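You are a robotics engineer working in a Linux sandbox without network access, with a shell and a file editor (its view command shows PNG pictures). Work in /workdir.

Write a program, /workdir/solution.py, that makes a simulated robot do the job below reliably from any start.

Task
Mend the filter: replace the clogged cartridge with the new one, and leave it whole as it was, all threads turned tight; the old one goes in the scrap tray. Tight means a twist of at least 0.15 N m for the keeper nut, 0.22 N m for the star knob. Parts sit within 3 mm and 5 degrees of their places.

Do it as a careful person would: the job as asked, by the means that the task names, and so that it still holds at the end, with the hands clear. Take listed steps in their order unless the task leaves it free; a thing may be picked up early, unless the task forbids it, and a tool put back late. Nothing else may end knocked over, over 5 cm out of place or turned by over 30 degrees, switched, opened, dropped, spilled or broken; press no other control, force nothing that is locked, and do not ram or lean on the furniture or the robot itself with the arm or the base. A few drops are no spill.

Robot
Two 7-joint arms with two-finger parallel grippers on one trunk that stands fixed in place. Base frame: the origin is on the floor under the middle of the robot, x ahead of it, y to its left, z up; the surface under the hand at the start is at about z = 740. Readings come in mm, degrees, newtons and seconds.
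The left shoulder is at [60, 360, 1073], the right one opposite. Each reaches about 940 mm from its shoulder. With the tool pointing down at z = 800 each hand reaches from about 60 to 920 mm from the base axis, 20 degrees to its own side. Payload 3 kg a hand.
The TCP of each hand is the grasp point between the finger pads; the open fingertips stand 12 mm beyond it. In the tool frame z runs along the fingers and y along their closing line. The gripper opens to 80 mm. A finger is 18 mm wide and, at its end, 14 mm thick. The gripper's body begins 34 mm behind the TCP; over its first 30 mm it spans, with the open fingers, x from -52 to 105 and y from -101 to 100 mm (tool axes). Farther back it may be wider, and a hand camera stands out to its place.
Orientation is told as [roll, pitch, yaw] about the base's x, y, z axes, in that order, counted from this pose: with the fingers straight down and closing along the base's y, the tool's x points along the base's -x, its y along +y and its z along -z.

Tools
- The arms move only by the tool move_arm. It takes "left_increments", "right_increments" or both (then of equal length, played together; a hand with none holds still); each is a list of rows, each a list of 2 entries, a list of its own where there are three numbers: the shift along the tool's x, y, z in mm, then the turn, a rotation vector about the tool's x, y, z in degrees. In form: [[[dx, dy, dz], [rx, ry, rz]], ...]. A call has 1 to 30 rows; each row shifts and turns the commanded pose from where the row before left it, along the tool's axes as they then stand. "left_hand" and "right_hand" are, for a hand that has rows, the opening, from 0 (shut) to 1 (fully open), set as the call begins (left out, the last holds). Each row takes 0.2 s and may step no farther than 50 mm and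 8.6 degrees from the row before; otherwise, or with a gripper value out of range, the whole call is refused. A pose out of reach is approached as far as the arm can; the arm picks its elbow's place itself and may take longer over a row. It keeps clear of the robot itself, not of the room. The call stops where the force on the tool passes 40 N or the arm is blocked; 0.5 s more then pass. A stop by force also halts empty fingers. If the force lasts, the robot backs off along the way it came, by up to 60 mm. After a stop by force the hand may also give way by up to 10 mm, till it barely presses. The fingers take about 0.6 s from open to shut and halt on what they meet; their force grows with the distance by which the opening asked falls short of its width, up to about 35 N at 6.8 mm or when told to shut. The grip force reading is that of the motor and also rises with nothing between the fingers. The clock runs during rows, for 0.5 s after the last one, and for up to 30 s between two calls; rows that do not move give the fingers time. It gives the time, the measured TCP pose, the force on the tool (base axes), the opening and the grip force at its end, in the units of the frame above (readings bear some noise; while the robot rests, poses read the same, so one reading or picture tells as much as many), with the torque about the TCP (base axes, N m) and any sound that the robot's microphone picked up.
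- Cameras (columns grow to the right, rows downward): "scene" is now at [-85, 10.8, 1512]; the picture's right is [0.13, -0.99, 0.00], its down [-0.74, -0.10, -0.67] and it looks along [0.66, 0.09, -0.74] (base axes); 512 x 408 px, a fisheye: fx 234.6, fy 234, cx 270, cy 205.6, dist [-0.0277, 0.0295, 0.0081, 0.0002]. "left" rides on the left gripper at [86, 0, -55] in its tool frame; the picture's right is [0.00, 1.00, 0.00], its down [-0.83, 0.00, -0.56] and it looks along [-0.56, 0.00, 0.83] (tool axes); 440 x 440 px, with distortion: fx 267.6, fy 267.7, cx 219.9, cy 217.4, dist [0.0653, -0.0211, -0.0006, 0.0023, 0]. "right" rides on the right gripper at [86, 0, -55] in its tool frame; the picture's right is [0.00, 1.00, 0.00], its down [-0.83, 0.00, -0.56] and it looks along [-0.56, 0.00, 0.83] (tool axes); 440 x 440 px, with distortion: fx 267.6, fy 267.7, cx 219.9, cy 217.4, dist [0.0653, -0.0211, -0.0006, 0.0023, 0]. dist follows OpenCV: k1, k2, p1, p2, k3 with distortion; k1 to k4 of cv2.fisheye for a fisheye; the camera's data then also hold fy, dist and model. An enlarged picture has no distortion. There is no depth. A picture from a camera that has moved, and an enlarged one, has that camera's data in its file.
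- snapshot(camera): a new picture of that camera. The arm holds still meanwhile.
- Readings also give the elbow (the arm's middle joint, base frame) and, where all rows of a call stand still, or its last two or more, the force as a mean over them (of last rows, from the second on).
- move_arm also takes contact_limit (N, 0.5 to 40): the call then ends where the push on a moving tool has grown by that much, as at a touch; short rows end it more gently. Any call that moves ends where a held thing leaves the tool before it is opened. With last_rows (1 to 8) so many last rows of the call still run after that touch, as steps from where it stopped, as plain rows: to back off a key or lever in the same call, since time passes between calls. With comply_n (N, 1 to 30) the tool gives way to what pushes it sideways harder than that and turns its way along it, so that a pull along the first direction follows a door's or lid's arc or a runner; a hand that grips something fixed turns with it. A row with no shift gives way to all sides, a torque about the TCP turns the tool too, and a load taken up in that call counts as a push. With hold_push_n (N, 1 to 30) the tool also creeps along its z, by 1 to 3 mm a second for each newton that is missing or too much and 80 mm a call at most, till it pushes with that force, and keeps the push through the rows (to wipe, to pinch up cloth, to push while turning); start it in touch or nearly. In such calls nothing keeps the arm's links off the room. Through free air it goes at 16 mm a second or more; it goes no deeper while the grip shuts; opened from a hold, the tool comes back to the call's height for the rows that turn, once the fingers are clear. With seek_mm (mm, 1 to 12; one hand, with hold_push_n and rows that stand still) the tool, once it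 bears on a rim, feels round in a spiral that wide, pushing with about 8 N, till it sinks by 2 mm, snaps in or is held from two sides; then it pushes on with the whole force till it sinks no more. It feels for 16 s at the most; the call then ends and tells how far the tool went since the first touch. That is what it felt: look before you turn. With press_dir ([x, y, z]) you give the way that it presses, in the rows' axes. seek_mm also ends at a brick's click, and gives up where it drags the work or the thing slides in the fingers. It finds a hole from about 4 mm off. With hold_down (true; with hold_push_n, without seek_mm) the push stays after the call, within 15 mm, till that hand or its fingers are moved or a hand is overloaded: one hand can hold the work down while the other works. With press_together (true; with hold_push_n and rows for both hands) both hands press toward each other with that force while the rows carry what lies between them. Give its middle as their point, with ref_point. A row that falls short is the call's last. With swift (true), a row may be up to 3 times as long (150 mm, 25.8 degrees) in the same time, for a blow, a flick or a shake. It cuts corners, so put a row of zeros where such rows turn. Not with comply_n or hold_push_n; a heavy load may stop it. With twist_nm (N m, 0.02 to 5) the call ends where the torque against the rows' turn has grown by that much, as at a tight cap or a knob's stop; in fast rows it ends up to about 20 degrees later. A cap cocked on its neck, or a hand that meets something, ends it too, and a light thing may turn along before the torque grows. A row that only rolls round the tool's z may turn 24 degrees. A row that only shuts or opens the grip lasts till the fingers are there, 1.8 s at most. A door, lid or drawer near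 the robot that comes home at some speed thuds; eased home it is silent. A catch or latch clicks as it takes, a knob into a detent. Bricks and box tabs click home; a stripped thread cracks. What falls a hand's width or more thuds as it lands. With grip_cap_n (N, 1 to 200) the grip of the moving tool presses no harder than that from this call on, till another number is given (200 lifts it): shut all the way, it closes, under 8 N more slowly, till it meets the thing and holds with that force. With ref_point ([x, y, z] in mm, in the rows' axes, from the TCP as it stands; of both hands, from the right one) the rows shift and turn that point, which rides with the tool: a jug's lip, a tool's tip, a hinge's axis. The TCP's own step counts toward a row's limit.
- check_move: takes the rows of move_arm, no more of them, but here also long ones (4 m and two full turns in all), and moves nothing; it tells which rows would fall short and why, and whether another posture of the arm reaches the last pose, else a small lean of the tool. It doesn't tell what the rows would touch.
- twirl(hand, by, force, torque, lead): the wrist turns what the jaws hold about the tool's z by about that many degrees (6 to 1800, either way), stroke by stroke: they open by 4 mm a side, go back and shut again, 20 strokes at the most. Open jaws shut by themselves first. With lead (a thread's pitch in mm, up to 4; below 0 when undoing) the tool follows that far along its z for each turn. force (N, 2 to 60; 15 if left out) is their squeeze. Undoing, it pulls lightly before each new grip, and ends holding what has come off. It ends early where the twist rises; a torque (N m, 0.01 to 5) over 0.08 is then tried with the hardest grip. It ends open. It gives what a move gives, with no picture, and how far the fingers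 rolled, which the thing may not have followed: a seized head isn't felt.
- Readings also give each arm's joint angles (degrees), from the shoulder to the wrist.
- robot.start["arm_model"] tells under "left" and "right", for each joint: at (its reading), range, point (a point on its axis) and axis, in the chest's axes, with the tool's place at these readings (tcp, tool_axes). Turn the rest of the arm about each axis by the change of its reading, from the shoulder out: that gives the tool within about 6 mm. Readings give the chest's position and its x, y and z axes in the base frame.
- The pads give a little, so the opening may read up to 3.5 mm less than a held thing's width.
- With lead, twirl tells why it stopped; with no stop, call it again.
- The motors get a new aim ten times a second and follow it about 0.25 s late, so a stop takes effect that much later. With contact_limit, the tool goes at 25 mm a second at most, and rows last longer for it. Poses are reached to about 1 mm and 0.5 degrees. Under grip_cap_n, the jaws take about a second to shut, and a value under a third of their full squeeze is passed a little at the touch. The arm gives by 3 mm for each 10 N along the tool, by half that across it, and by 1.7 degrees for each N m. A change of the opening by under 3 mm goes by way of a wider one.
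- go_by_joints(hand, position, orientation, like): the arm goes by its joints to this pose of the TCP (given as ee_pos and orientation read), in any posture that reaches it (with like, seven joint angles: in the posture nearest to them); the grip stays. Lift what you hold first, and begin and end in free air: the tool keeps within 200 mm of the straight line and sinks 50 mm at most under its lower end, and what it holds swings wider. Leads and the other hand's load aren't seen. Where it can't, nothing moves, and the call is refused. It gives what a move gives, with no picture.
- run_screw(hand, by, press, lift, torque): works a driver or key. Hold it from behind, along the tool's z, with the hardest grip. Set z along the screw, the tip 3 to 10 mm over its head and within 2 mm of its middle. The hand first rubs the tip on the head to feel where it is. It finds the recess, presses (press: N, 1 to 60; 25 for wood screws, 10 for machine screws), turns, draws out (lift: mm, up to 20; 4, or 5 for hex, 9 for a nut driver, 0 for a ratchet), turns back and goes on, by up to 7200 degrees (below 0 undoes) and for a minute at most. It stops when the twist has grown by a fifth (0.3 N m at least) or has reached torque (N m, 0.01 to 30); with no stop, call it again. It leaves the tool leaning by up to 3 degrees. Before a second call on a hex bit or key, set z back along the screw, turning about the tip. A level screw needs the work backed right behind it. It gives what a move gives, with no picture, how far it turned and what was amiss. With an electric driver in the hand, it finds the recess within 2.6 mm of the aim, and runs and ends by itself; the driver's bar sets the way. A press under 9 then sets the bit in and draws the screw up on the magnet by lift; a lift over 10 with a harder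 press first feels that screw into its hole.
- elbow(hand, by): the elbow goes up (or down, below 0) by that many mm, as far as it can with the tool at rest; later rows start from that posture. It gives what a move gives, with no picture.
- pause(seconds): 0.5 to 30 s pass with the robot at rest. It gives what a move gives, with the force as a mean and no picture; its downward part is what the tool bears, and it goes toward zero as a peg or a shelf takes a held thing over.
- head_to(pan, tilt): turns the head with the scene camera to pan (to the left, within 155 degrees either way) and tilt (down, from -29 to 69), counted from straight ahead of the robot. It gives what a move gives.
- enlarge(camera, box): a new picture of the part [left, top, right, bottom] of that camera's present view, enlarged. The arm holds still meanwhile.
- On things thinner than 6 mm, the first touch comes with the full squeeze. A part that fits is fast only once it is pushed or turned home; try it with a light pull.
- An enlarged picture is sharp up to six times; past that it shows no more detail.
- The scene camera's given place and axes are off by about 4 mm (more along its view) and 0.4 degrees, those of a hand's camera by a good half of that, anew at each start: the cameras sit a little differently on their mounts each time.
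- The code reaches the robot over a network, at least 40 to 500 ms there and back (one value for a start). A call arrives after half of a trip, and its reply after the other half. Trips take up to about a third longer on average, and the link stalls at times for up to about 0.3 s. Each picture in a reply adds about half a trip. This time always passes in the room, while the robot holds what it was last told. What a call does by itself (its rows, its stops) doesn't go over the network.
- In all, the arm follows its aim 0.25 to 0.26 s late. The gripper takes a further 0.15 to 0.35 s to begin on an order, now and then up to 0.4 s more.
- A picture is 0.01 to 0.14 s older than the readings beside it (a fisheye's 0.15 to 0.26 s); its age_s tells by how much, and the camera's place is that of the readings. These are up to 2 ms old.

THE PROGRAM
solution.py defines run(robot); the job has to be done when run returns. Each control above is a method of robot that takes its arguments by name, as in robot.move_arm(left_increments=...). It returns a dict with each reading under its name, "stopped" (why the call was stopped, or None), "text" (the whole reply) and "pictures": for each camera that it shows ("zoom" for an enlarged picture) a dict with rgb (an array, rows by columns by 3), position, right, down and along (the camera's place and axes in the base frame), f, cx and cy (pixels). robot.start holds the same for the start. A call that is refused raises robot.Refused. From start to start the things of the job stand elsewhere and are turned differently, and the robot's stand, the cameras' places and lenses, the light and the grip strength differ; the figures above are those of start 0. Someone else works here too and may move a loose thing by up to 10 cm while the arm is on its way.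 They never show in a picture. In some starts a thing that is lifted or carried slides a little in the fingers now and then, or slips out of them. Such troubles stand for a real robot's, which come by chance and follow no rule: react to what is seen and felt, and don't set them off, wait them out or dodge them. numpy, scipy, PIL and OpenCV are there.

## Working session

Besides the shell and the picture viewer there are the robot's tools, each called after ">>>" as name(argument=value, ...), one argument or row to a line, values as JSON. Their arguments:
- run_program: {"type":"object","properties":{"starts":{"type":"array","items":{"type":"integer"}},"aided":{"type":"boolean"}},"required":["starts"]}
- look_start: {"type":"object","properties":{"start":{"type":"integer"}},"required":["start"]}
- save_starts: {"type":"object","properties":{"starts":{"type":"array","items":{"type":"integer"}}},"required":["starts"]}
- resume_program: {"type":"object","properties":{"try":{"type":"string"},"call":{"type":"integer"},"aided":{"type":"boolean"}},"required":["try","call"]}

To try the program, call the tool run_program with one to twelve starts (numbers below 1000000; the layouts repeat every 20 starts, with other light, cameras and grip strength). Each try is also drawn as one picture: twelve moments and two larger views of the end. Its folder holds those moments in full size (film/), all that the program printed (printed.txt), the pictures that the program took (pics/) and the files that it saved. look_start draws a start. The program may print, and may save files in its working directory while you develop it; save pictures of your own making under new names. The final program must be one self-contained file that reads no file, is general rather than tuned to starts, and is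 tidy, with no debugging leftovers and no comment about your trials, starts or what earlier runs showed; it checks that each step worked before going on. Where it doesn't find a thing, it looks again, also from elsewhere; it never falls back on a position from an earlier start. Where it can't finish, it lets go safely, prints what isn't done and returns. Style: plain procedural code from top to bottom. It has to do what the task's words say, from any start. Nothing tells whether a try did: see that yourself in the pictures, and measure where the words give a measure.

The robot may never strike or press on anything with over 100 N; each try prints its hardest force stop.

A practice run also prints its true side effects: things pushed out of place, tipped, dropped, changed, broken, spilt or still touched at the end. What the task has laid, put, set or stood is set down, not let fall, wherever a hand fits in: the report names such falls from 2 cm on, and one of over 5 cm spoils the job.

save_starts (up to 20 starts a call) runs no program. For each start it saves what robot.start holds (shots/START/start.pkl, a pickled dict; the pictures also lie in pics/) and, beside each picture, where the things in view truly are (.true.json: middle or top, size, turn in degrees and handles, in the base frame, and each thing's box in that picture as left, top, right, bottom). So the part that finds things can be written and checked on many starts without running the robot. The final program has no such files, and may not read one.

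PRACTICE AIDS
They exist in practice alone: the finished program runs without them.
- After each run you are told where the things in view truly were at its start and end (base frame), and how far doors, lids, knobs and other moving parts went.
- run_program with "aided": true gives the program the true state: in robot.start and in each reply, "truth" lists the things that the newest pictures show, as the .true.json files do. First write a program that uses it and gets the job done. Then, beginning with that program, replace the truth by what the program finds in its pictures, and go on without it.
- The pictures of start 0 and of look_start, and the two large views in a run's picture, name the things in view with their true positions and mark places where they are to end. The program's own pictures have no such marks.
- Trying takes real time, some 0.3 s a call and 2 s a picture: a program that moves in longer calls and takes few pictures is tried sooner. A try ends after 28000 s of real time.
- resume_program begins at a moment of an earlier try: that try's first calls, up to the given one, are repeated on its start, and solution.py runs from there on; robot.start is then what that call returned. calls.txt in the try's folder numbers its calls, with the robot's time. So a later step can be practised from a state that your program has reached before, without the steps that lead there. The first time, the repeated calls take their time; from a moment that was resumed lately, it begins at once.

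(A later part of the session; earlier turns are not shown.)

```bash
cd /workdir && cat dev/p4_arms.py
```

```text
# ---------------------------------------------------------------- moving a hand

def act(job, control, **arguments):
    """Call a control of the robot, keep its readings, and notice when the held part is gone."""
    reply = getattr(job["robot"], control)(**arguments)
    job["readings"].update(reply)
    held = job["held"]
    if held and (reading(job, held["hand"], "opening") < held["span"] - 7 or "left the tool" in str(reply["stopped"])):
        job["last seen"][held["name"]] = held_pose(job)[0]
        job["held"] = None
        raise Slipped(f"the {held['name']} slipped out of the fingers")
    return reply


def reading(job, hand, what):
    return np.array(job["readings"][f"{hand}_{what}"], float)


def hand_pose(job, hand):
    pose = np.r_[reading(job, hand, "ee_pos") + job["bias"][hand], reading(job, hand, "orientation")]
    pose[5] += 360 * np.round((job["yaw"][hand] - pose[5]) / 360)
    return pose


def held_pose(job, pose=None):
    """The pose of the held part, with the hand as it stands or at the given pose."""
    held = job["held"]
    pose = hand_pose(job, held["hand"]) if pose is None else pose
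    return pose[:3] + tool_axes(pose[3:]) @ held["foot"], tool_axes(pose[3:]) @ held["axis"]


def raised(pose, by):
    return pose + by * np.eye(6)[2]


def shoulder(hand):
    return SHOULDER * [1, SIDE[hand], 1]


def in_reach(hand, pose, spare=0):
    """Whether the arm spans the way from the shoulder to the wrist, which sits off the tool's axis."""
    along = tool_axes(pose[3:])[:, 2]
    way = pose[:3] - WRIST_BACK * along - shoulder(hand)
    return np.hypot(np.linalg.norm(np.cross(way, along)) - WRIST_ASIDE, way @ along) < ARM_SPAN - spare


def hand_shape(opening):
    """Points on the fingers, the palm, the box and the camera on it, and the last link, in tool axes."""
    gap = opening / 2
    finger = np.vstack([box_points((-9, 9), (gap, gap + 14), (-6, 12), 7),
                        box_points((-11, 11), (gap + 10, gap + 28), (-35, -18), 12)])
    link = np.vstack([45 * heading(np.arange(0, 360, 20)) - z * UP for z in range(108, 210, 20)])
    return np.vstack([finger, finger * [1, -1, 1], box_points((-17, 17), (-102, 102), (-105, -35), 18),
                      box_points((-52.5, -31), (-15, 15), (-81, -46), 12),
                      box_points((70, 108), (-13, 13), (-82, -70), 14), box_points((75, 89), (-13, 13), (-58, -49), 14),
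                      box_points((26, 70), (-10, 10), (-88, -69), 20), link])


def hand_points(hand, pose, shape):
    """The shape at the pose, with the underside of the wrist and of the forearm's end."""
    axes = tool_axes(pose[3:])
    wrist = pose[:3] - WRIST_BACK * axes[:, 2]
    inward = unit(at_height(shoulder(hand) - wrist, 0))
    ring = heading(np.arange(0, 360, 20))
    cap = np.vstack([70 * ring - 15 * UP, 45 * ring - 55 * UP, 15 * ring[::3] - 68 * UP])
    return np.vstack([pose[:3] + shape @ axes.T] + [wrist + way * inward + cap for way in (0, 85, 170)])


def rows_along(stations):
    rows = []
    for here, there in zip(stations, stations[1:]):
        axes = tool_axes(here[3:])
        turn = Rotation.from_matrix(axes.T @ tool_axes(there[3:])).as_rotvec(degrees=True)
        rows.append([((there[:3] - here[:3]) @ axes).tolist(), turn.tolist()])
    return rows


def eased(rows):
    """Shares of a way that would take so many rows at full speed, with a gentle start and end."""
    shares = np.r_[0.35, 0.75, np.ones(max(0, int(np.ceil(rows - 2.3)))), 0.7, 0.35, 0.15]
    return shares / shares.sum() if rows > 1 else np.array([0.7, 0.3])


def play(job, hand, rows, opening=None, **limits):
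    """Run the rows; tells whether one of the limits ended them."""
    grip = {} if opening is None else {hand + "_hand": float(min(opening / FULL_OPENING, 1))}
    for first in range(0, len(rows), 30):
        reply = act(job, "move_arm", **{hand + "_increments": rows[first:first + 30]}, **grip, **limits)
        if "out of reach" in reply["text"] or (reply["stopped"] and not limits):
            raise Trouble(f"the {hand} arm did not get through: {reply['stopped'] or 'out of reach'}")
        if reply["stopped"]:
            return True
    return False


def follow(job, hand, path, speed=TRAVEL_SPEED, **options):
    """Go through the poses of the path, from where the hand stands."""
    path = np.vstack([hand_pose(job, hand), path])
    steps = np.diff(path, axis=0)
    rows = np.maximum(np.linalg.norm(steps[:, :3], axis=1) / (0.2 * speed), np.linalg.norm(steps[:, 3:], axis=1) / 7.5)
    marks = np.r_[0, np.cumsum(rows + 1e-6)]
    ticks = np.r_[0, np.cumsum(eased(marks[-1]))] * marks[-1]
    job["yaw"][hand] = (path[0, 5] + path[-1, 5]) / 2
    return play(job, hand, rows_along(np.stack([np.interp(ticks, marks, c) for c in path.T], 1)), **options)


def settle(job, hand, aim, within=0.7):
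    """Take out what a move has left of its error."""
    for _ in range(3):
        miss = hand_pose(job, hand) - aim
        if np.linalg.norm(miss * [1, 1, 0.5, 0.6, 0.6, 0.2]) < within:
            return
        follow(job, hand, aim, SLOW_SPEED)


def route(job, hand, aim):
    """Legs that lead to the aim: straight up, across over all that the map holds, and straight down."""
    now = hand_pose(job, hand)
    path = np.linspace(now, aim, int(np.linalg.norm((aim - now) / [20, 20, 60, 8, 8, 8])) + 3)
    shape, held = hand_shape(FULL_OPENING), job["held"]
    if held:
        shape = np.vstack([shape, hull_points(held["name"], held["foot"], held["axis"]), held["foot"]])
    heights = job["table"] + np.maximum(widened(height_map(job), 20), 15)
    for station in path:
        points = hand_points(hand, station, shape)
        station[2] += max(0, (heights[cells(points)] - points[:, 2]).max())
    for _ in range(200):
        path[1:-1, 2] = np.maximum(path[1:-1, 2], (path[:-2, 2] + path[2:, 2]) / 2)
    return [path[:1]] * int(path[0, 2] > now[2] + 1) + [path[1:]] + [aim[None]] * int(path[-1, 2] > aim[2] + 1)


def passable(job, hand, path):
    """Whether the arm says that it can follow the path."""
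    path = path[np.unique(np.linspace(0, len(path) - 1, 16).round().astype(int))]
    rows = rows_along(np.vstack([hand_pose(job, hand), path]))
    return "fall short" not in job["robot"].check_move(**{hand + "_increments": rows})["text"]


def travel(job, hand, aim, opening=None):
    """Bring the hand to the aim, with the other one out of the way; tells whether there is a way."""
    if job["busy"] == OTHER[hand]:
        retire(job, OTHER[hand])
    legs = route(job, hand, aim)
    if not passable(job, hand, np.vstack(legs)):
        return False
    job["busy"] = hand
    for leg in legs:
        follow(job, hand, leg, CARRY_SPEED if job["held"] else TRAVEL_SPEED, opening=opening if len(leg) > 1 else None)
    return True


def go(job, hand, aim, opening=None):
    if not travel(job, hand, aim, opening):
        raise Trouble(f"the {hand} arm has no way to {aim[:3].round()}")


def rest_pose(hand):
    return np.r_[shoulder(hand) + [370, 90 * SIDE[hand], 60], 0, 0, 0]


def retire(job, hand):
    """Take an empty hand out of the way."""
    rest = rest_pose(hand)
    if not travel(job, hand, rest):
        follow(job, hand, raised(hand_pose(job, hand), max(job["table"] + 280 - hand_pose(job, hand)[2], 0)))
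        act(job, "go_by_joints", hand=hand, position=rest[:3].tolist(), orientation=rest[3:].tolist(),
            like=job["robot"].start[hand + "_joint angles"])
        job["yaw"][hand] = 0
    job["busy"] = None


def ranked(job, options, without=None, least_room=1):
    """The options (dicts with cost, hand, aim and opening) that are in reach and have room, best first."""
    heights = height_map(job, without)
    maps = [job["table"] + 0.5 + widened(heights, margin) for margin in (4, 12, 28)]
    shapes = {opening: hand_shape(opening) for opening in {option["opening"] for option in options}}
    kept = []
    for option in options:
        if in_reach(option["hand"], option["aim"]):
            points = hand_points(option["hand"], option["aim"], shapes[option["opening"]])
            under = cells(points)
            room = sum(bool((points[:, 2] > tops[under]).all()) for tops in maps)
            if room >= least_room:
                kept.append(dict(option, cost=option["cost"] + (3 - room) ** 2))
    return sorted(kept, key=lambda option: option["cost"])


def take_up(job, options, lift=lambda option: 0):
    """Travel to the first option that has a way, staying lift over its aim; gives that option or None."""
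    for option in options[:6] + options[6:60:4]:
        opening = None if job["held"] else option["opening"]
        if travel(job, option["hand"], raised(option["aim"], lift(option)), opening):
            if lift(option) == 0 or passable(job, option["hand"], option["aim"][None]):
                return option
    return None


def let_go(job, hand, opening):
    """Open the fingers; a hand that leans far also backs away, to take its camera off the rod."""
    job["held"] = None
    play(job, hand, [STILL, STILL], opening)
    now = hand_pose(job, hand)
    if now[4] > 55 and apart(now, job["rod"]) < 10:
        follow(job, hand, now + np.r_[BACK_OFF * heading(now[5]), 0, 0, 0], SLOW_SPEED)


# ---------------------------------------------------------------- looking

def look(job, camera):
    act(job, "snapshot", camera=camera)
    view = make_view(job["readings"], camera, job["mount"][camera])
    return dict(view, eye=view["eye"] + job["bias"].get(camera, 0))


def viewpoint(point, turn, distance):
    """The hand's pose from which its camera sees the point at a slant."""
    sight = 0.56 * heading(turn[2]) * (1 if turn[1] < 20 else -1) - 0.83 * UP
    return np.r_[point - distance * sight - tool_axes(turn) @ CAMERA_AT, turn]


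def look_at(job, point, distance, hands=SIDE):
    """A view of the point from whichever of the hands gets one most easily, or None."""
    heights, options = job["table"] + widened(height_map(job), 12), []
    for hand in hands:
        now, ahead = hand_pose(job, hand), bearing(point - shoulder(hand))
        turns = [[0, 0, ahead + aside] for aside in (0, -40, 40, -80, 80)] + [[0, max(now[4], 0), now[5]]]
        for turn, more in itertools.product(turns, (0, 60, 120)):
            aim = viewpoint(point, turn, distance + more)
            line = point + np.arange(120, 260, 15)[:, None] * unit(aim[:3] + tool_axes(turn) @ CAMERA_AT - point)
            hidden = (line[:, 2] < heights[cells(line)]).any()
            cost = np.linalg.norm((aim - now) / [200, 200, 200, 60, 60, 60]) + more / 30 + 8 * hidden
            options.append(dict(cost=cost + 2 * (hand != job["busy"]), hand=hand, aim=aim, opening=FULL_OPENING))
    option = take_up(job, ranked(job, options, least_room=3))
    return option and look(job, option["hand"])


def seat(job, name):
    return job["rod"] + PARTS[name]["seat"] * UP


def is_on_rod(job, name):
    return apart(job["where"][name][0], job["rod"]) < 1


def is_in_tray(job, name):
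    foot, axis = job["where"][name]
    return depth_in_tray(job, foot + middle(name) * axis) > radius(name) - 5


def look_on_rod(job, name):
    """See whether the part is on the rod, and note at what height."""
    job["where"].pop(name, None)
    lowest, highest = seat(job, name), job["rod"] + (ROD_TOP - 3 - PARTS[name]["drums"][-1][1]) * UP
    view = look_at(job, lowest + height(name) * UP, 200, [job["worker"][name]])
    if view is None:
        raise Trouble("no hand can look at the filter")
    foot, _, score = fit([view], name, lambda q: ((lowest + highest) / 2 + q * UP, np.tile(UP, (len(q), 1))),
                         [(highest[2] - lowest[2]) / 2 + 4])
    foot, _, score = fit_upright([view], name, foot, [1, 1, 1])
    match = colour_match(view, likeness(job, view, PARTS[name]["colour"]), name, foot, UP)
    NOTE("rod", name, [(match, foot, UP, score)])
    if score + 0.3 * match > 0.47:
        job["where"][name] = at_height(lowest, max(foot[2], lowest[2])), UP
    return name in job["where"]


def locate(job, name):
    """Find a part whose place is not known: where it was last seen first, then all over the table."""
    if name in job["where"]:
        return
    last = at_height(job["last seen"][name], job["table"])
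    if apart(last, job["rod"]) < 30 and look_on_rod(job, name):
        return
    places = [job["rod"] + [x, y, 0] for x in (-250, -60, 140) for y in (-460, -170, 170, 460)]
    places += [job["rod"] + [-200, 0, 0], job["rod"] + [300, -250, 0]]
    visits = [(last, SIDE)] + [(place, SIDE) for place in sorted(places, key=lambda place: apart(place, last))]
    visits[3:3] = [(job["rod"], [hand]) for hand in SIDE]
    for place, hands in visits:
        view = look_at(job, place, 340, hands)
        found = view and find_part(job, view, name)
        if found:
            job["where"][name] = found
            if look_again(job, name, look_at(job, found[0] + middle(name) * found[1], 180)):
                return
    raise Trouble(f"the {name} is not to be found")


def look_again(job, name, view):
    """Bring a loose part's pose up to date from the view; tells whether it shows there."""
    foot, axis = job["where"].pop(name)
    job["last seen"][name] = foot + (middle(name) + (height(name) - middle(name)) * axis[2] / 2) * axis
    if view:
        score, *found = fit_loose(job, view, likeness(job, view, PARTS[name]["colour"]), name, job["last seen"][name])
        found = found if score > 0.52 else find_part(job, view, name) or (found if score > 0.42 else None)
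        if found:
            job["where"][name] = tuple(found)
    return name in job["where"]


def look_in_hand(job, resting=False):
    """Measure how the held part sits between the fingers: it may have slid there.

    The picture gives the line of sight to its top. On that line a resting part is at its known height,
    and one that hangs has slid down rather than sideways.
    """
    held = job["held"]
    view, name = look(job, held["hand"]), held["name"]
    pose, (foot, axis) = hand_pose(job, held["hand"]), held_pose(job)
    axes, eye = tool_axes(pose[3:]), view["eye"] - height(name) * axis
    seen, _, score = fit([view], name, lambda q: (foot + q @ axes.T, np.tile(axis, (len(q), 1))), [12, 1.5, 12])
    sight, eye = seen - eye, eye - axes @ job["sighting"].get(PARTS[name]["seat"], np.zeros(3))
    weights = [sight * [1, 1, firmness] for firmness in ((25,) if resting else (25, 0.05))]
    foot = min((eye + sight * ((foot - eye) @ w) / (sight @ w) for w in weights), key=lambda point: point[2])
    NOTE("hand", name, [(0, *held_pose(job), 0), (0, foot, axis, score)])
    if score > 0.3:
        held["foot"] = (foot - pose[:3]) @ axes * [1, abs(held["axis"][1]) > 0.7, 1]


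def find_tray(job):
    """Note where the tray stands, from a view of the whole of it."""
    for distance in (300, 380, 460):
        view = look_at(job, job["tray"][0], distance, [job["busy"]] if job["held"] else SIDE)
        score, *tray = fit_tray(job, view) if view else [0]
        if score > 0.3:
            job["tray"] = tuple(tray)
            return
    raise Trouble("the scrap tray is not to be found")


# ---------------------------------------------------------------- getting ready

def survey(job):
    """Find the filter and the tray with the scene camera; gives the view in which they show."""
    if job["busy"]:
        retire(job, job["busy"])
    for hand in SIDE:
        follow(job, hand, rest_pose(hand), opening=FULL_OPENING)
    for pan, tilt in ((0, 46), (20, 46), (-20, 46), (0, 34), (0, 60)):
        act(job, "head_to", pan=pan, tilt=tilt)
        act(job, "pause", seconds=0.5)
        view = look(job, "scene")
        job["rod"] = spot_filter(job, view)
        job["tray"] = None if job["rod"] is None else spot_tray(job, view)
        if job["tray"]:
            return view
    raise Trouble("the filter or the scrap tray is not in sight")


def place_filter(job, rod, scene):
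    """Take the rod's foot as measured, and draw the map anew from the scene view, shifted to agree."""
    job["mount"]["scene"][:3] += (rod - job["rod"]) @ scene["axes"]
    job["rod"], job["table"] = rod, rod[2]
    scene = remount(scene, job["mount"]["scene"])
    chart_table(job, scene)
    job["tray"] = spot_tray(job, scene) or job["tray"]
    job["where"] = {name: (seat(job, name), UP) for name in PARTS if name != "new cartridge"}


def views_from(job, hand, aims, count):
    """Views from the first few of the aims that the hand gets to."""
    views = (look(job, hand) for aim in aims if in_reach(hand, aim, 5) and travel(job, hand, aim))
    return list(itertools.islice(views, count))


def calibrate(job, scene):
    """Measure on the star knob where the filter stands, and the errors of both arms and their cameras."""
    far = "right" if apart(job["rod"], shoulder("right")) > apart(job["rod"], shoulder("left")) - 20 else "left"
    knob_top = (PARTS["star knob"]["seat"] + height("star knob")) * UP
    views, tops = {}, {}
    place_filter(job, job["rod"], scene)
    for hand in (far, OTHER[far]):
        ahead, side = bearing(job["rod"] - shoulder(hand)), SIDE[hand]
        turns = [[0, 0, ahead]] + [[0, 43, yaw * side] for yaw in (110, 75, 135)]
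        views[hand] = views_from(job, hand, [viewpoint(job["rod"] + knob_top, turn, 260) for turn in turns], 2)
        if hand == far:
            foot, _, score = fit_upright(views[hand] or [scene], "filter bowl", seat(job, "filter bowl"), [30, 30, 15])
            NOTE("rough", "filter bowl", [(0, foot, UP, score)])
            if score < 0.25 or not views[hand]:
                raise Trouble(f"the {hand} hand does not get to see the filter")
            place_filter(job, foot - PARTS["filter bowl"]["seat"] * UP, scene)
        turns = [[0, 43, 125 * side], [0, 43, 70 * side]] + [[0, 0, ahead + side * by] for by in (90, 0, -90, -180)]
        turns += [[0, pitch, yaw * side] for pitch, yaw in ((25, 100), (60, 100), (30, 135), (43, 90))]
        views[hand] += views_from(job, hand, [np.r_[job["rod"] + knob_top + 32 * UP, turn] for turn in turns], 6)
    top, doubt = job["rod"] + knob_top, 10
    for hand in (OTHER[far], far):
        mount, top, misfit = solve_mount(views[hand], top, doubt)
        NOTE("mount", hand, len(views[hand]), mount * [1, 1, 1, 57, 57, 57], top, misfit)
        if misfit > 1.2:
            raise Trouble(f"the {hand} camera's views of the star knob do not agree")
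        job["mount"][hand], tops[hand], doubt = mount, top, 1
    top = (tops["left"] + tops["right"]) / 2
    job["bias"] = {hand: top - tops[hand] for hand in SIDE}
    place_filter(job, top - knob_top, scene)


def share_work(job):
    """The hand on the tray's side takes the lower parts; the other one the upper, if it reaches them."""
    lower = "right" if job["tray"][0][1] < job["rod"][1] else "left"
    highest = np.r_[job["rod"] + (ROD_TOP + 20 + PARTS["filter bowl"]["hold"]) * UP, 0, 0, 0]
    upper = OTHER[lower] if in_reach(OTHER[lower], highest) else lower
    job["worker"] = {name: lower if part["pitch"] else upper for name, part in PARTS.items()}
    job["last seen"]["new cartridge"] = job["rod"] + [-30, -200 * SIDE[lower], 0]
```

```bash
cd /workdir && cat dev/p5_job.py | head -330
```

```text
# ---------------------------------------------------------------- picking up and setting down

def any_yaws(hand, place, among=range(0, 360, 15)):
    """(cost, yaw) for those ways of reading the yaws that the wrist may be able to take."""
    ahead = bearing(place - shoulder(hand))
    yaws = [yaw % 360 + lap for yaw in among for lap in (-360, 0)]
    return [(abs(yaw - ahead) / 90, yaw) for yaw in yaws if -200 < SIDE[hand] * (yaw - ahead) < 175]


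def working_grasps(job, name, foot):
    """The grasps of a standing part with which it can be put on the rod."""
    part, hand = PARTS[name], job["worker"][name]
    best = 97 * SIDE[hand] if part["pitch"] else bearing(foot - shoulder(hand))
    turns = np.arange(-32, 50, 8) * -SIDE[hand] if part["pitch"] else np.arange(-90, 91, 15)
    return [dict(cost=abs(by) / 60, hand=hand, aim=np.r_[foot + part["hold"] * UP, 0, part["pitch"], best + by],
                 span=width(name), opening=width(name) + 24) for by in turns]


def any_grasps(job, name):
    """All grasps of a loose part. One on its side is best taken at a slant, from which it can be stood up."""
    (foot, axis), grasps = job["where"][name], []
    hold = max(0.7 * height(name), PARTS[name]["drums"][0][1] + 17)
    for hand in SIDE:
        if tilt_of(axis) < 1:
            grasps += [(cost + abs(pitch) / 15, hand, foot + hold * UP, pitch, yaw, width(name))
                       for cost, yaw in any_yaws(hand, foot) for pitch in (0, 25, -25)]
            continue
        centre = foot + middle(name) * axis
        centre[2] = max(centre[2], floor_at(job, centre) + 17)
        for cost, yaw in any_yaws(hand, foot, bearing(axis) + np.array([0, 180])):
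            grasps.append((cost + 8, hand, centre, 0, yaw, width(name)))
            for pitch in (50, -35, -27):
                back = heading(yaw) * np.sign(pitch)
                if name != "filter bowl" or back @ axis > 0:
                    outward = back @ unit(centre - shoulder(hand))
                    grasps.append((cost + outward, hand, centre + (hold - middle(name)) * back, pitch, yaw, width(name)))
        if height(name) < FULL_OPENING - 20:
            grasps += [(cost + 9, hand, centre + radius(name) / 3 * UP, 0, yaw, height(name))
                       for cost, yaw in any_yaws(hand, foot, bearing(axis) + np.array([90, 270]))]
    return [dict(cost=cost + apart(place, shoulder(hand)) / 200 + (spare < 20), hand=hand,
                 aim=np.r_[place, 0, pitch, yaw], span=span, opening=span + spare)
            for cost, hand, place, pitch, yaw, span in grasps for spare in (24, 10)]


def close_on(job, hand, name, span):
    """Shut the fingers on the part, with their tips off what lies below, and note how it sits in them."""
    if reading(job, hand, "ft_force")[2] > 2:
        follow(job, hand, raised(hand_pose(job, hand), 1.5), FEEL_SPEED)
    play(job, hand, [STILL, STILL], 0)
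    foot, axis = job["where"].pop(name)
    job["last seen"][name] = foot
    if abs(reading(job, hand, "opening") - span + 1) > 4:
        raise Trouble(f"the fingers did not get the {name}")
    pose = hand_pose(job, hand)
    axes = tool_axes(pose[3:])
    centre, axis = (foot + middle(name) * axis - pose[:3]) @ axes * [1, 0, 1], axis @ axes
    axis = unit(axis * ([1, 0, 1] if abs(axis[1]) < 0.7 else [0, 1, 0]))
    if axis[2] > 0 and name != "filter bowl":
        axis = -axis
    job["held"] = dict(name=name, hand=hand, span=span, foot=centre - middle(name) * axis, axis=axis)


def pick_up(job, name, working):
    """Lift a loose part, with a last look from just over it. Tells whether there is such a grasp."""
    def lift(option):
        lowest = hand_points(option["hand"], option["aim"], hand_shape(option["opening"]))[:, 2].min()
        return hull_points(name, foot, axis)[:, 2].max() + 14 - lowest

    for _ in range(6):
        locate(job, name)
        foot, axis = job["where"][name]
        if working and tilt_of(axis) > 1:
            return False
        grasp = take_up(job, ranked(job, working_grasps(job, name, foot) if working else any_grasps(job, name), name), lift)
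        if grasp is None:
            return False
        hand = grasp["hand"]
        if not look_again(job, name, look(job, hand)):
            continue
        new_foot, new_axis = job["where"][name]
        shift = new_foot - foot + middle(name) * (new_axis - axis)
        if np.linalg.norm(shift) > 5 or abs(new_axis @ axis) < np.cos(np.radians(5)):
            continue
        aim = grasp["aim"] + np.r_[shift, 0, 0, 0]
        settle(job, hand, raised(aim, lift(grasp)), 1.5)
        if follow(job, hand, aim, FEEL_SPEED, contact_limit=5):
            if hand_pose(job, hand)[2] > aim[2] + 3:
                job["where"].pop(name)
                continue
            aim[2] = hand_pose(job, hand)[2] + 1.5
        settle(job, hand, aim, 1)
        close_on(job, hand, name, grasp["span"])
        look_in_hand(job, resting=True)
        follow(job, hand, raised(hand_pose(job, hand), 25), SLOW_SPEED)
        return True
    raise Trouble(f"the hand could not get round the {name}")


def upright_pitch(job):
    """The hand's pitch at which the held part stands upright."""
    axis = job["held"]["axis"]
    return float(np.degrees(np.arctan2(axis[0], -axis[2]))) if abs(axis[1]) < 0.7 else 90.0


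def resting_aim(job, spot, pitch, yaw):
    """The hand's pose at which the held part rests on the spot."""
    aim = np.array([0, 0, 0, 0, pitch, yaw], float)
    points = hull_points(job["held"]["name"], *held_pose(job, aim))
    return aim + np.r_[spot - at_height(points.mean(0), points[:, 2].min()), 0, 0, 0]


def placings(job, spot):
    """Ways to stand the held part on the spot or, if its grasp allows none, to lay it there handily."""
    held, pitch, options = job["held"], upright_pitch(job), []
    hand, now = held["hand"], hand_pose(job, held["hand"])
    for cost, yaw in any_yaws(hand, spot, now[5] + np.arange(0, 360, 20)):
        if abs(pitch) < 80:
            outward = np.sin(np.radians(pitch)) * heading(yaw) @ unit(spot - shoulder(hand))
            choices = [(abs(yaw - now[5]) / 60 + 2 * max(outward, 0) + less, pitch - less * np.sign(pitch))
                       for less in ((0, 5, 10) if abs(pitch) > 30 else (0,))]
        else:
            axis = held_pose(job, np.r_[now[:5], yaw])[1]
            choices = [(-4 * axis @ heading(110 * SIDE[hand]), now[4])]
        options += [dict(cost=cost / 2 + more, hand=hand, aim=resting_aim(job, spot, lean, yaw), spot=spot,
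                         opening=held["span"] + 20) for more, lean in choices]
    return options


def free_spots(job, name):
    """Spots on the table with room for the part, those before the filter on its hand's side first."""
    room = CELL * distance_transform_edt((height_map(job) == 0) & (depth_in_tray(job, GRID) < 0))
    inland = CELL * distance_transform_edt(np.pad(job["top"], 1))[1:-1, 1:-1]
    good = (room > radius(name) + 40 + 0.6 * height(name)) & (inland > 110) & (apart(GRID, job["rod"]) > 150)
    for spot in job["taken"]:
        good &= apart(GRID, spot) > 90
    spots = GRID[::5, ::5][good[::5, ::5]] + job["table"] * UP
    aside = 0 if name == "new cartridge" else 130 * SIDE[job["worker"][name]]
    return spots[np.argsort(apart(spots, job["rod"] + [-160, aside, 0]))]


def set_down(job, option):
    """From over the option's aim, lower the held part till it rests, let go and see where it is."""
    name, hand, pitch = job["held"]["name"], option["hand"], upright_pitch(job)
    look_in_hand(job)
    swing = upright_pitch(job) - pitch if abs(pitch) < 80 else 0
    aim = resting_aim(job, option["spot"], np.clip(option["aim"][4] + swing, -45, 70), option["aim"][5])
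    settle(job, hand, raised(aim, HOVER), 3)
    follow(job, hand, raised(aim, -10), FEEL_SPEED, contact_limit=3)
    if hand_pose(job, hand)[2] > aim[2] + 7:
        job["taken"].append(option["spot"])
        follow(job, hand, raised(aim, HOVER + 20), SLOW_SPEED)
        raise Trouble(f"the {name} met something on its way down")
    foot, axis = held_pose(job)
    job["where"][name] = foot, UP if tilt_of(axis) < 30 else axis
    let_go(job, hand, option["opening"])
    follow(job, hand, raised(hand_pose(job, hand), 50), SLOW_SPEED)
    if not look_again(job, name, look(job, hand)):
        raise Trouble(f"the {name} does not show where it was set down")


def park(job):
    """Set the held part down on the table where its own hand can take it up again."""
    name = job["held"]["name"]
    spots = (spot for spot in free_spots(job, name) if len(ranked(job, working_grasps(job, name, spot), least_room=3)) > 2)
    for spot in itertools.islice(spots, 0, 60, 6):
        option = take_up(job, ranked(job, placings(job, spot), least_room=2), lambda option: HOVER)
        if option:
            return set_down(job, option)
    raise Trouble(f"there is no place to set the {name} down")


def hover_over_tray(job):
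    """Bring the held part over the tray and see that this is still there; gives the way to set it down."""
    hand = job["held"]["hand"]
    for _ in range(4):
        centre, yaw = job["tray"]
        # Near the wall on the hand's side, the box under the palm stays outside the tray.
        spot = centre + 17 * heading(yaw + 90 * SIDE[hand]) + TRAY_FLOOR * UP
        aim = resting_aim(job, spot, upright_pitch(job), yaw + 90 * SIDE[hand])
        go(job, hand, raised(aim, HOVER))
        score, seen_centre, seen_yaw = fit_tray(job, look(job, hand))
        if score > 0.15 and apart(seen_centre, centre) < 10 and abs(seen_yaw - yaw) < 12:
            return dict(hand=hand, aim=aim, spot=spot + seen_centre - centre, opening=job["held"]["span"] + 16)
        find_tray(job)
    raise Trouble("the hand did not get over the scrap tray")


def move_aside(job, name):
    """Take a loose part with whichever hand gets at it, and set it down in the open."""
    if not pick_up(job, name, working=False):
        raise Trouble(f"neither hand can get at the {name}")
    park(job)


def fetch(job, name):
    """Get a loose part into its own hand, held as the rod needs it."""
    for _ in range(4):
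        if pick_up(job, name, working=True):
            return
        move_aside(job, name)
    raise Trouble(f"the {name} could not be stood up")


# ---------------------------------------------------------------- work on the rod

def rod_aim(job, name, level, yaw):
    """The hand's pose for the part with its foot at that level on the rod."""
    return np.r_[at_height(job["rod"], level + PARTS[name]["hold"]), 0, PARTS[name]["pitch"], yaw]


def rod_yaw(job, name):
    """The best yaw at which the part's hand reaches along the whole rod."""
    hand, levels = job["worker"][name], (seat(job, name)[2], job["table"] + ROD_TOP + 20)
    grasps = sorted(working_grasps(job, name, job["rod"]), key=lambda grasp: grasp["cost"])
    for spare, grasp in itertools.product((25, 0), grasps):
        if all(in_reach(hand, rod_aim(job, name, level, grasp["aim"][5]), spare) for level in levels):
            return grasp["aim"][5]
    raise Trouble(f"the filter is too far away for the {hand} hand")


def reach_round(job, name):
    """Bring the open fingers round a part on the rod."""
    hand, level = job["worker"][name], job["where"][name][0][2]
    aim = rod_aim(job, name, level if level > seat(job, name)[2] + 3 else seat(job, name)[2], rod_yaw(job, name))
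    before = aim + np.r_[BACK_OFF * heading(aim[5]) * (aim[4] > 55), 0, 0, 0]
    go(job, hand, raised(before, 32), width(name) + 22)
    settle(job, hand, raised(before, 32), 1.5)
    if follow(job, hand, np.array([before, aim]), FEEL_SPEED, contact_limit=6):
        raise Trouble(f"the hand met something on its way to the {name}")
    settle(job, hand, aim)
    return aim


def slide(job, level, lowering):
    """Move the held part along the rod, easing it past what it catches on. Tells whether its foot got to the level."""
    hand, name = job["held"]["hand"], job["held"]["name"]
    yaw, way = hand_pose(job, hand)[5], -1 if lowering else 1
    nudges = [np.zeros(3)] * 2 + [r * heading(yaw + a) for r in (1.2, 2.4) for a in (0, 180, 90, 270, 45, 225, 135, 315)]

    def aim_at(z):
        return resting_aim(job, at_height(job["rod"], z) + nudge, upright_pitch(job), yaw)

    for count, nudge in enumerate(nudges if lowering else nudges[:6]):
        if count:
            back = held_pose(job)[0][2] - 3 * way
            follow(job, hand, aim_at(back), FEEL_SPEED)
            settle(job, hand, aim_at(back))
        start, end = held_pose(job)[0][2], level - 5 * lowering
        for z in np.linspace(start, end, int(abs(end - start) / 45) + 2)[1:]:
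            if follow(job, hand, aim_at(z), FEEL_SPEED, contact_limit=6 if lowering else 14):
                break
        short = way * (level - held_pose(job)[0][2])
        NOTE("slide", count, held_pose(job)[0] - at_height(job["rod"], level))
        # A leaning hand's camera looks straight down on the part, and cannot see that it hangs lower.
        if short < (10 if lowering and count >= 5 and PARTS[name]["pitch"] else 2.5):
            return True
        if count == 0 and lowering:
            look_in_hand(job)
    return False


def lift_off(job):
    """Draw the held part off the rod, if it is on it; tells whether it is free."""
    foot, clear = held_pose(job)[0], job["table"] + ROD_TOP + OVER_ROD
    return apart(foot, job["rod"]) > 10 or foot[2] > clear or slide(job, clear, lowering=False)


def feel_level(job, name):
    """With the open fingers round a part on the rod: touch its top on both sides of the rod, and note its level."""
    hand, pitch = job["worker"][name], PARTS[name]["pitch"]
    level, yaw = job["where"].pop(name)[0][2], hand_pose(job, hand)[5]
    job["last seen"][name] = job["rod"]
    reach = height(name) + 12 * np.cos(np.radians(pitch)) + 9 * np.sin(np.radians(pitch))
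    over, under = (np.r_[at_height(job["rod"], z + reach), 0, pitch, yaw] for z in (level + 10, seat(job, name)[2] - 6))
    follow(job, hand, over, SLOW_SPEED)
    play(job, hand, [STILL], 17)
    touched = follow(job, hand, under, FEEL_SPEED, contact_limit=3)
    level = hand_pose(job, hand)[2] - reach
    NOTE("level", name, touched, level - seat(job, name)[2])
    follow(job, hand, over, SLOW_SPEED)
    let_go(job, hand, width(name) + 22)
    if not touched:
        raise Trouble(f"the {name} is not to be felt on the rod")
    job["where"][name] = at_height(job["rod"], level), UP
    return level - seat(job, name)[2]


def stroke_ends(job, hand, aim):
    """The lowest and the highest yaw between which the hand can turn a part on the rod."""
    if aim[4] == 0:
        return bearing(aim[:3] - shoulder(hand)) - 30 * SIDE[hand] + np.array([-100, 100])
    ends = []
    for way, far in ((SIDE[hand], 135 * SIDE[hand]), (-SIDE[hand], 45 * SIDE[hand])):
        for yaw in np.append(np.arange(far, aim[5], -5 * way), aim[5]):
            beyond = np.r_[aim[:5], yaw + 5 * way]
            if in_reach(hand, beyond) and passable(job, hand, np.linspace(aim, beyond, 8)):
                break
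        ends.append(yaw)
    return np.sort(ends)


def stroke(job, hand, name, opening, degrees, rate, before=0.0, after=0.0, **limits):
    """Set the fingers, then turn about the rod by rate a row, rising by before and by after."""
    up = UP @ tool_axes([0, PARTS[name]["pitch"], 0]).round(9)
    rows = [STILL] * (1 if opening else 2) + [[(before * up).tolist(), [0, 0, 0]]]
    rows += [[[0, 0, 0], (share * degrees * up).tolist()] for share in eased(abs(degrees) / rate)]
    job["yaw"][hand] = hand_pose(job, hand)[5] + degrees / 2
    stopped = play(job, hand, rows + [[(after * up).tolist(), [0, 0, 0]]], opening, **limits)
    if not opening and reading(job, hand, "opening") < width(name) - 6:
        job["last seen"][name] = job["where"].pop(name)[0]
        raise Trouble(f"the fingers lost the {name}")
    return stopped


def unscrew(job, name, aim):
    """Undo the part stroke by stroke, till it follows a light pull."""
    part, hand = PARTS[name], job["worker"][name]
    low, high = stroke_ends(job, hand, aim)
    rate, lead = 7.5 if part["pitch"] else 20, part["lead"] * (high - low) / 360
    top = seat(job, name)[2] + part["thread"] + part["hold"]
    aim[5] = low
    for _ in range(int(2 * part["thread"] / lead)):
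        settle(job, hand, aim, 1)
        start = hand_pose(job, hand)[2]
        stroke(job, hand, name, 0, high - low, rate, after=lead + 3)
        pulled = hand_pose(job, hand)
        NOTE("undo", name, pulled[2] - start - lead)
        if pulled[2] > start + lead + 1.3:
```

```bash
cd /workdir && cat dev/p5_job.py | tail -n +331; cat dev/lg.py; cat dev/ed.py; cat dev/tail.py; cat dev/kin.py
```

```text
            follow(job, hand, raised(pulled, 4), FEEL_SPEED)
            if hand_pose(job, hand)[2] > pulled[2] + 2.5:
                job["where"][name] = at_height(job["rod"], hand_pose(job, hand)[2] - part["hold"]), UP
                return
        stroke(job, hand, name, width(name) + 14, low - high, rate, before=-3)
        aim[2] = min(aim[2] + lead, top)
    raise Trouble(f"the {name} does not come off its thread")


def feel_tight(job, hand, name, span, wanted):
    """Shut the fingers and turn on in small steps; gives the twist that three readings have reached."""
    up, twists = UP @ tool_axes([0, PARTS[name]["pitch"], 0]), [0.0] * 3
    play(job, hand, [STILL, STILL], 0)
    for _ in range(int(min(span, 66) / 3)):
        play(job, hand, [[[0, 0, 0], (-1.5 * up).tolist()]] * 2)
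        twists.append(abs(reading(job, hand, "wrist_torque")[2]))
        for _ in range(3):
            act(job, "pause", seconds=0.5)
            twists.append(abs(reading(job, hand, "wrist_torque")[2]))
        NOTE("tight", name, np.array(twists[-4:]))
        if sorted(twists)[-3] >= wanted:
            break
    return sorted(twists)[-3]


def screw_on(job, name, aim):
    """Run the part down its thread stroke by stroke and turn it tight, with a margin."""
    part, hand = PARTS[name], job["worker"][name]
    low, high = stroke_ends(job, hand, aim)
    lead, opening = part["lead"] * (high - low) / 360, width(name) + 14
    bottom, margin = seat(job, name)[2] + part["hold"], 0.16
    aim[5] = high
    for _ in range(int(2 * part["thread"] / lead)):
        settle(job, hand, aim, 1)
        if stroke(job, hand, name, 0, low - high, 6 if part["pitch"] else 9, before=-lead - 1, twist_nm=0.15):
            play(job, hand, [STILL], opening)
            settle(job, hand, aim)
            twist = feel_tight(job, hand, name, high - low, part["tight"] + margin)
            play(job, hand, [STILL], opening)
            if twist >= part["tight"] + margin:
                print(f"The {name} is tight: {twist:.2f} N m.")
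                return
            if twist > part["tight"]:
                margin = max(margin - 0.05, 0.06)
        else:
            stroke(job, hand, name, opening, high - low, 7.5 if part["pitch"] else 20, before=1)
        aim[2] = max(aim[2] - lead, bottom)
    raise Trouble(f"the {name} does not get tight")


def pull_off(job, name):
    """Take a part off the rod and keep it in the hand. Note how it looks while the rod still centres it."""
    aim = reach_round(job, name)
    if "lead" in PARTS[name]:
        unscrew(job, name, aim)
    close_on(job, job["worker"][name], name, width(name))
    if PARTS[name]["seat"] not in job["sighting"]:
        centred = job["held"]["foot"]
        look_in_hand(job, resting=True)
        job["sighting"][PARTS[name]["seat"]] = np.clip(job["held"]["foot"] - centred, -2, 2)
        job["held"]["foot"] = centred
    if not lift_off(job):
        raise Trouble(f"the {name} is caught on the rod")


def slip_on(job, name):
    """Bring the held part over the rod, lower it as far as it goes without turning, and let go."""
    part, hand, yaw = PARTS[name], job["worker"][name], rod_yaw(job, name)
    over = job["rod"] + (ROD_TOP + OVER_ROD) * UP
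    go(job, hand, resting_aim(job, over - [85, 0, 0], upright_pitch(job), yaw))
    look_in_hand(job)
    aim = resting_aim(job, over, upright_pitch(job), yaw)
    off = aim - rod_aim(job, name, over[2], yaw)
    NOTE("hold", name, off)
    if apart(off, [0, 0]) > 5 or off[2] < -2.5 or abs(off[4]) > 3:
        raise Trouble(f"the {name} has shifted in the fingers")
    go(job, hand, aim)
    settle(job, hand, raised(aim, 8 - OVER_ROD), 0.4)
    if not slide(job, seat(job, name)[2] + part.get("thread", 0), lowering=True):
        raise Trouble(f"the {name} does not go down the rod")
    job["where"][name], job["held"] = (at_height(job["rod"], held_pose(job)[0][2]), UP), None
    play(job, hand, [STILL, STILL], width(name) + 20)


# ---------------------------------------------------------------- the steps of the job

def measure(job, _):
    calibrate(job, survey(job))
    share_work(job)


def take_off(job, name):
    locate(job, name)
    if is_on_rod(job, name):
        pull_off(job, name)
        park(job)
    for _ in range(3):
        foot, axis = job["where"][name]
        if tilt_of(axis) < 1 and apart(foot, job["rod"]) > 100 + radius(name) and depth_in_tray(job, foot) < -50:
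            return
        move_aside(job, name)


def scrap(job, name):
    locate(job, name)
    if is_on_rod(job, name):
        pull_off(job, name)
    elif not is_in_tray(job, name):
        fetch(job, name)
    if job["held"]:
        set_down(job, hover_over_tray(job))
    find_tray(job)
    if not is_in_tray(job, name):
        raise Trouble(f"the {name} is not in the tray")


def put_on(job, name):
    locate(job, name)
    if is_on_rod(job, name):
        reach_round(job, name)
    else:
        fetch(job, name)
        slip_on(job, name)
    proud = feel_level(job, name)
    if "lead" in PARTS[name] and proud < PARTS[name]["thread"] + 3:
        screw_on(job, name, reach_round(job, name))
        proud = feel_level(job, name)
    if proud > 2.8:
        pull_off(job, name)
        raise Trouble(f"the {name} did not go home")


def free_hand(job):
    """After a step that failed: set down what is held, or leave it on the rod, and open the fingers."""
    hand = job["busy"]
    if job["held"]:
        if lift_off(job):
            return park(job)
        job["last seen"][job["held"]["name"]] = job["rod"]
    if hand:
        let_go(job, hand, max(reading(job, hand, "opening") + 12, 46))
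        act(job, "pause", seconds=2)


def carry_out(job, step, name):
    """Do a step, beginning it anew from how things then are whenever something goes wrong."""
    for attempt in range(ATTEMPTS):
        try:
            if attempt:
                free_hand(job)
            return step(job, name)
        except (Slipped, Trouble) as why:
            print(f"Setback: {why}.")
    raise Trouble(f"{ATTEMPTS} attempts with the {name} have failed")


def withdraw(job):
    """Leave nothing in the fingers and take the hand away."""
    for _ in range(3):
        try:
            if job["held"] or (job["busy"] and reading(job, job["busy"], "finger_force") > 5):
                free_hand(job)
            if job["busy"]:
                retire(job, job["busy"])
            return
        except (Slipped, Trouble, job["robot"].Refused) as why:
            print(f"While letting go: {why}.")


def run(robot):
    job = {"robot": robot, "readings": dict(robot.start), "held": None, "busy": None, "where": {}, "last seen": {},
           "taken": [], "sighting": {}, "table": ROUGH_TABLE_HEIGHT, "bare": apart(GRID, [600, 0]) < 250,
           "yaw": dict.fromkeys(SIDE, 0.0), "bias": dict.fromkeys(SIDE, 0.0),
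           "mount": {camera: np.zeros(6) for camera in ("scene", *SIDE)}}
    upper_parts = ["star knob", "sealing collar", "filter bowl", "keeper nut", "carbon block"]
    steps = [(measure, "filter"), (locate, "new cartridge")]
    steps += [(take_off, name) for name in upper_parts] + [(scrap, "clogged cartridge")]
    steps += [(put_on, name) for name in ["new cartridge"] + upper_parts[::-1]]
    try:
        while steps:
            NOTE("step", steps[0][0].__name__, steps[0][1])
            carry_out(job, *steps[0])
            steps.pop(0)
        print("The filter is whole and tight, with the new cartridge; the clogged one is in the tray.")
    except (Trouble, robot.Refused) as why:
        left = ", ".join(f"{step.__name__.replace('_', ' ')} the {name}" for step, name in steps)
        print(f"Stopped: {why}. Not done: {left}.")
    withdraw(job)
import sys,re
# lg.py run from to [-v]
run,a,b=sys.argv[1],int(sys.argv[2]),int(sys.argv[3])
for l in open(f'/workdir/runs/{run}/log.txt'):
    m=re.match(r'#? ?(\d+) ',l)
    if "stops so far" in l: continue
    if m and a<=int(m.group(1))<=b:
        if '-j' not in sys.argv: l=re.sub(r' J \[.*?\]','',l)
        l=re.sub(r'STOP stopped in row (\d+) \(\w+ hand\): the (force on the tool )?(.{14}).*',r'STOP \1 \3',l)
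        l=re.sub(r'(\w+<\w+)(<\w+)+',r'\1',l).replace(', ',' '); l=re.sub(r' +',' ',l)
        print(l.rstrip()[:190])
import re
def sub(f,a,b,n=1):
    p='/workdir/dev/'+f; s=open(p).read(); assert s.count(a)==n,(f,a[:60],s.count(a)); open(p,'w').write(s.replace(a,b))
def fn(f,name,new):
    p='/workdir/dev/'+f; s=open(p).read()
    m=re.search(r'^def %s\(.*?(?=\n\n\n|\Z)'%name,s,re.S|re.M); assert m,name
    tail=s[m.end():]
    if new is None: s=s[:m.start()].rstrip('\n')+tail+('' if tail else '\n')
    else: s=s[:m.start()]+new.strip('\n')+(tail or '\n')
    open(p,'w').write(s)


# ---- development harness
import pickle, sys, traceback, time as _time
np.set_printoptions(precision=2, suppress=True, linewidth=250)
DEV = dict(n=0, truth={}, t=0, job=None)
def LOG(*a):
    with open('log.txt', 'a') as f: print(*a, file=f)
def _job():
    f = sys._getframe()
    while f and 'job' not in f.f_locals: f = f.f_back
    return f.f_locals['job'] if f else None
def _state(job):
    return {k: v for k, v in job.items() if k not in ('robot', 'readings', 'bare', 'top', 'fixed')}
def NOTE(kind, *a):
    if kind in ('loose', 'rod', 'hand', 'rough'):
        n = a[0]; t = DEV['truth'].get(n); out = []
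        for s, f, ax, e in a[1]:
            c = f + ax * height(n) / 2
            out.append('%.2f/%.2f %s t%.0f' % (s, e, np.round(c - (t['centre'] if t else 0), 1), tilt_of(ax)))
        LOG('#', DEV['n'], kind, n, ' | '.join(out), 'TRUE', t and (t['centre'], t['tilt']))
    else:
        LOG('#', DEV['n'], kind, *a, *(['t', DEV['t']] if kind == 'step' else []))
    if kind == 'step' and DEV['n']:
        job = _job(); pickle.dump({k: v for k, v in job.items() if k not in ('robot', 'readings')}, open('job%04d.pkl' % DEV['n'], 'wb'))
_print = print
def print(*a, **k):
    _print(*a, **k)
    if not k: LOG('#', DEV['n'], 'PRINT', *a)
class Proxy:
    def __init__(s, r): s.r = r; s.start = r.start; s.Refused = r.Refused
    def __getattr__(s, name):
        def call(**k):
            DEV['n'] += 1
            r = getattr(s.r, name)(**k)
            who = '<'.join(f.name for f in traceback.extract_stack()[-2:-8:-1] if f.name not in ('act', 'play', 'follow', 'run', 'carry_out', 'real_run'))
            h = 'left' if 'left_increments' in k else 'right' if 'right_increments' in k else None
            DEV['t'] = r.get('time_s', DEV['t'])
            if name == 'check_move':
                if 'short' in r['text']: LOG('#', DEV['n'], 'check', who, r['text'][:170])
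            elif name == 'snapshot':
                t = r.get('truth') or []; t = t['things'] if isinstance(t, dict) else t
                DEV['truth'] = {x['name']: x for x in t}
                pickle.dump((k['camera'], dict(_job()['readings'], **r), _state(_job()), who), open('snap%04d.pkl' % DEV['n'], 'wb'))
            elif h:
                LOG(DEV['n'], r['time_s'], who, h[0], r[h + '_ee_pos'], r[h + '_orientation'], 'F', r[h + '_ft_force'], 'Tz', r[h + '_wrist_torque'][2], 'op', r[h + '_opening'], 'J', [int(x) for x in r[h + '_joint angles']], 'STOP ' + r['stopped'][:90] if r['stopped'] else '')
            e = [l for l in r['text'].split('\n') if not l.startswith(('left_', 'right_', 'stopped in', 'chest', 'head', 'time', 'right joints', 'left joints', 'every row', 'truth', 'stops so far'))]
            if e and name not in ('snapshot', 'check_move'): LOG('#', DEV['n'], 'TEXT', str(e)[:200])
            return r
        return call
real_run = run
def run(robot):
    try: real_run(Proxy(robot))
    except Exception: LOG('# CRASH', traceback.format_exc()); _print('CRASH', traceback.format_exc()[-500:])
    LOG('# end t', DEV['t'], 'cpu', round(_time.process_time()))
import pickle, numpy as np, sys
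sys.path.insert(0,'/workdir/dev')
from lib import *
from scipy.optimize import least_squares
st=pickle.load(open('/workdir/shots/0/start.pkl','rb'))
def fk(h,q):
    m=st['arm_model'][h]; R=np.eye(3); t=np.array(st['chest position'],float); pts=[];ax=[]
    for a,p,w,x in zip(m['at'],m['point'],m['axis'],q):
        p=np.array(p);w=np.array(w);w=w/np.linalg.norm(w)
        pts.append(R@p+t);ax.append(R@w)
        Q=cv2.Rodrigues(w*np.radians(x-a))[0]
        t=t+R@(p-Q@p);R=R@Q
    return R@np.array(m['tcp'])+t,R@np.array(m['tool_axes']).T,np.array(pts),np.array(ax)
def ik(h,p,Rt,q):
    rg=np.array(st['arm_model'][h]['range']);mid=rg.mean(1);half=(rg[:,1]-rg[:,0])/2
    q=np.array(q,float)
    for i in range(150):
        t,R,pts,ax=fk(h,q)
        e=np.r_[(p-t)/300,cv2.Rodrigues(Rt@R.T)[0].ravel()]
        J=np.vstack([np.cross(ax,t-pts).T/300,ax.T])
        Ji=J.T@np.linalg.inv(J@J.T+1e-3*np.eye(6))
        g=-((q-mid)/half)**7*0.3*(i<120)
        dq=Ji@e+(np.eye(7)-Ji@J)@g
        dq*=min(1,0.3/np.abs(dq).max())
        q=np.clip(q+np.degrees(dq),rg[:,0],rg[:,1])
    return q,np.linalg.norm(e)*300,min((q-rg[:,0]).min(),(rg[:,1]-q).min()),pts
def lean(az,tilt):
    return rot(0,tilt,az-180)
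if __name__=='__main__':
    print(lean(90,70).round(2))
    for F in ([635,-50],[685,0],[735,100],[635,150]):
        for tilt,z in ((42,865),(70,810)):
            s=''
            for az in range(80,421,20):
                q=[25,35,0,85,0,60,np.clip(30-(az-180),-200,115)]
                for tl in (tilt/2,tilt):
                    q,e,m,pts=ik('right',np.r_[F,z],lean(az,tl),q)
                s+=' %d:%s'%(az,'%d'%m if e<1 else 'X')
            print(F,tilt,s)
```

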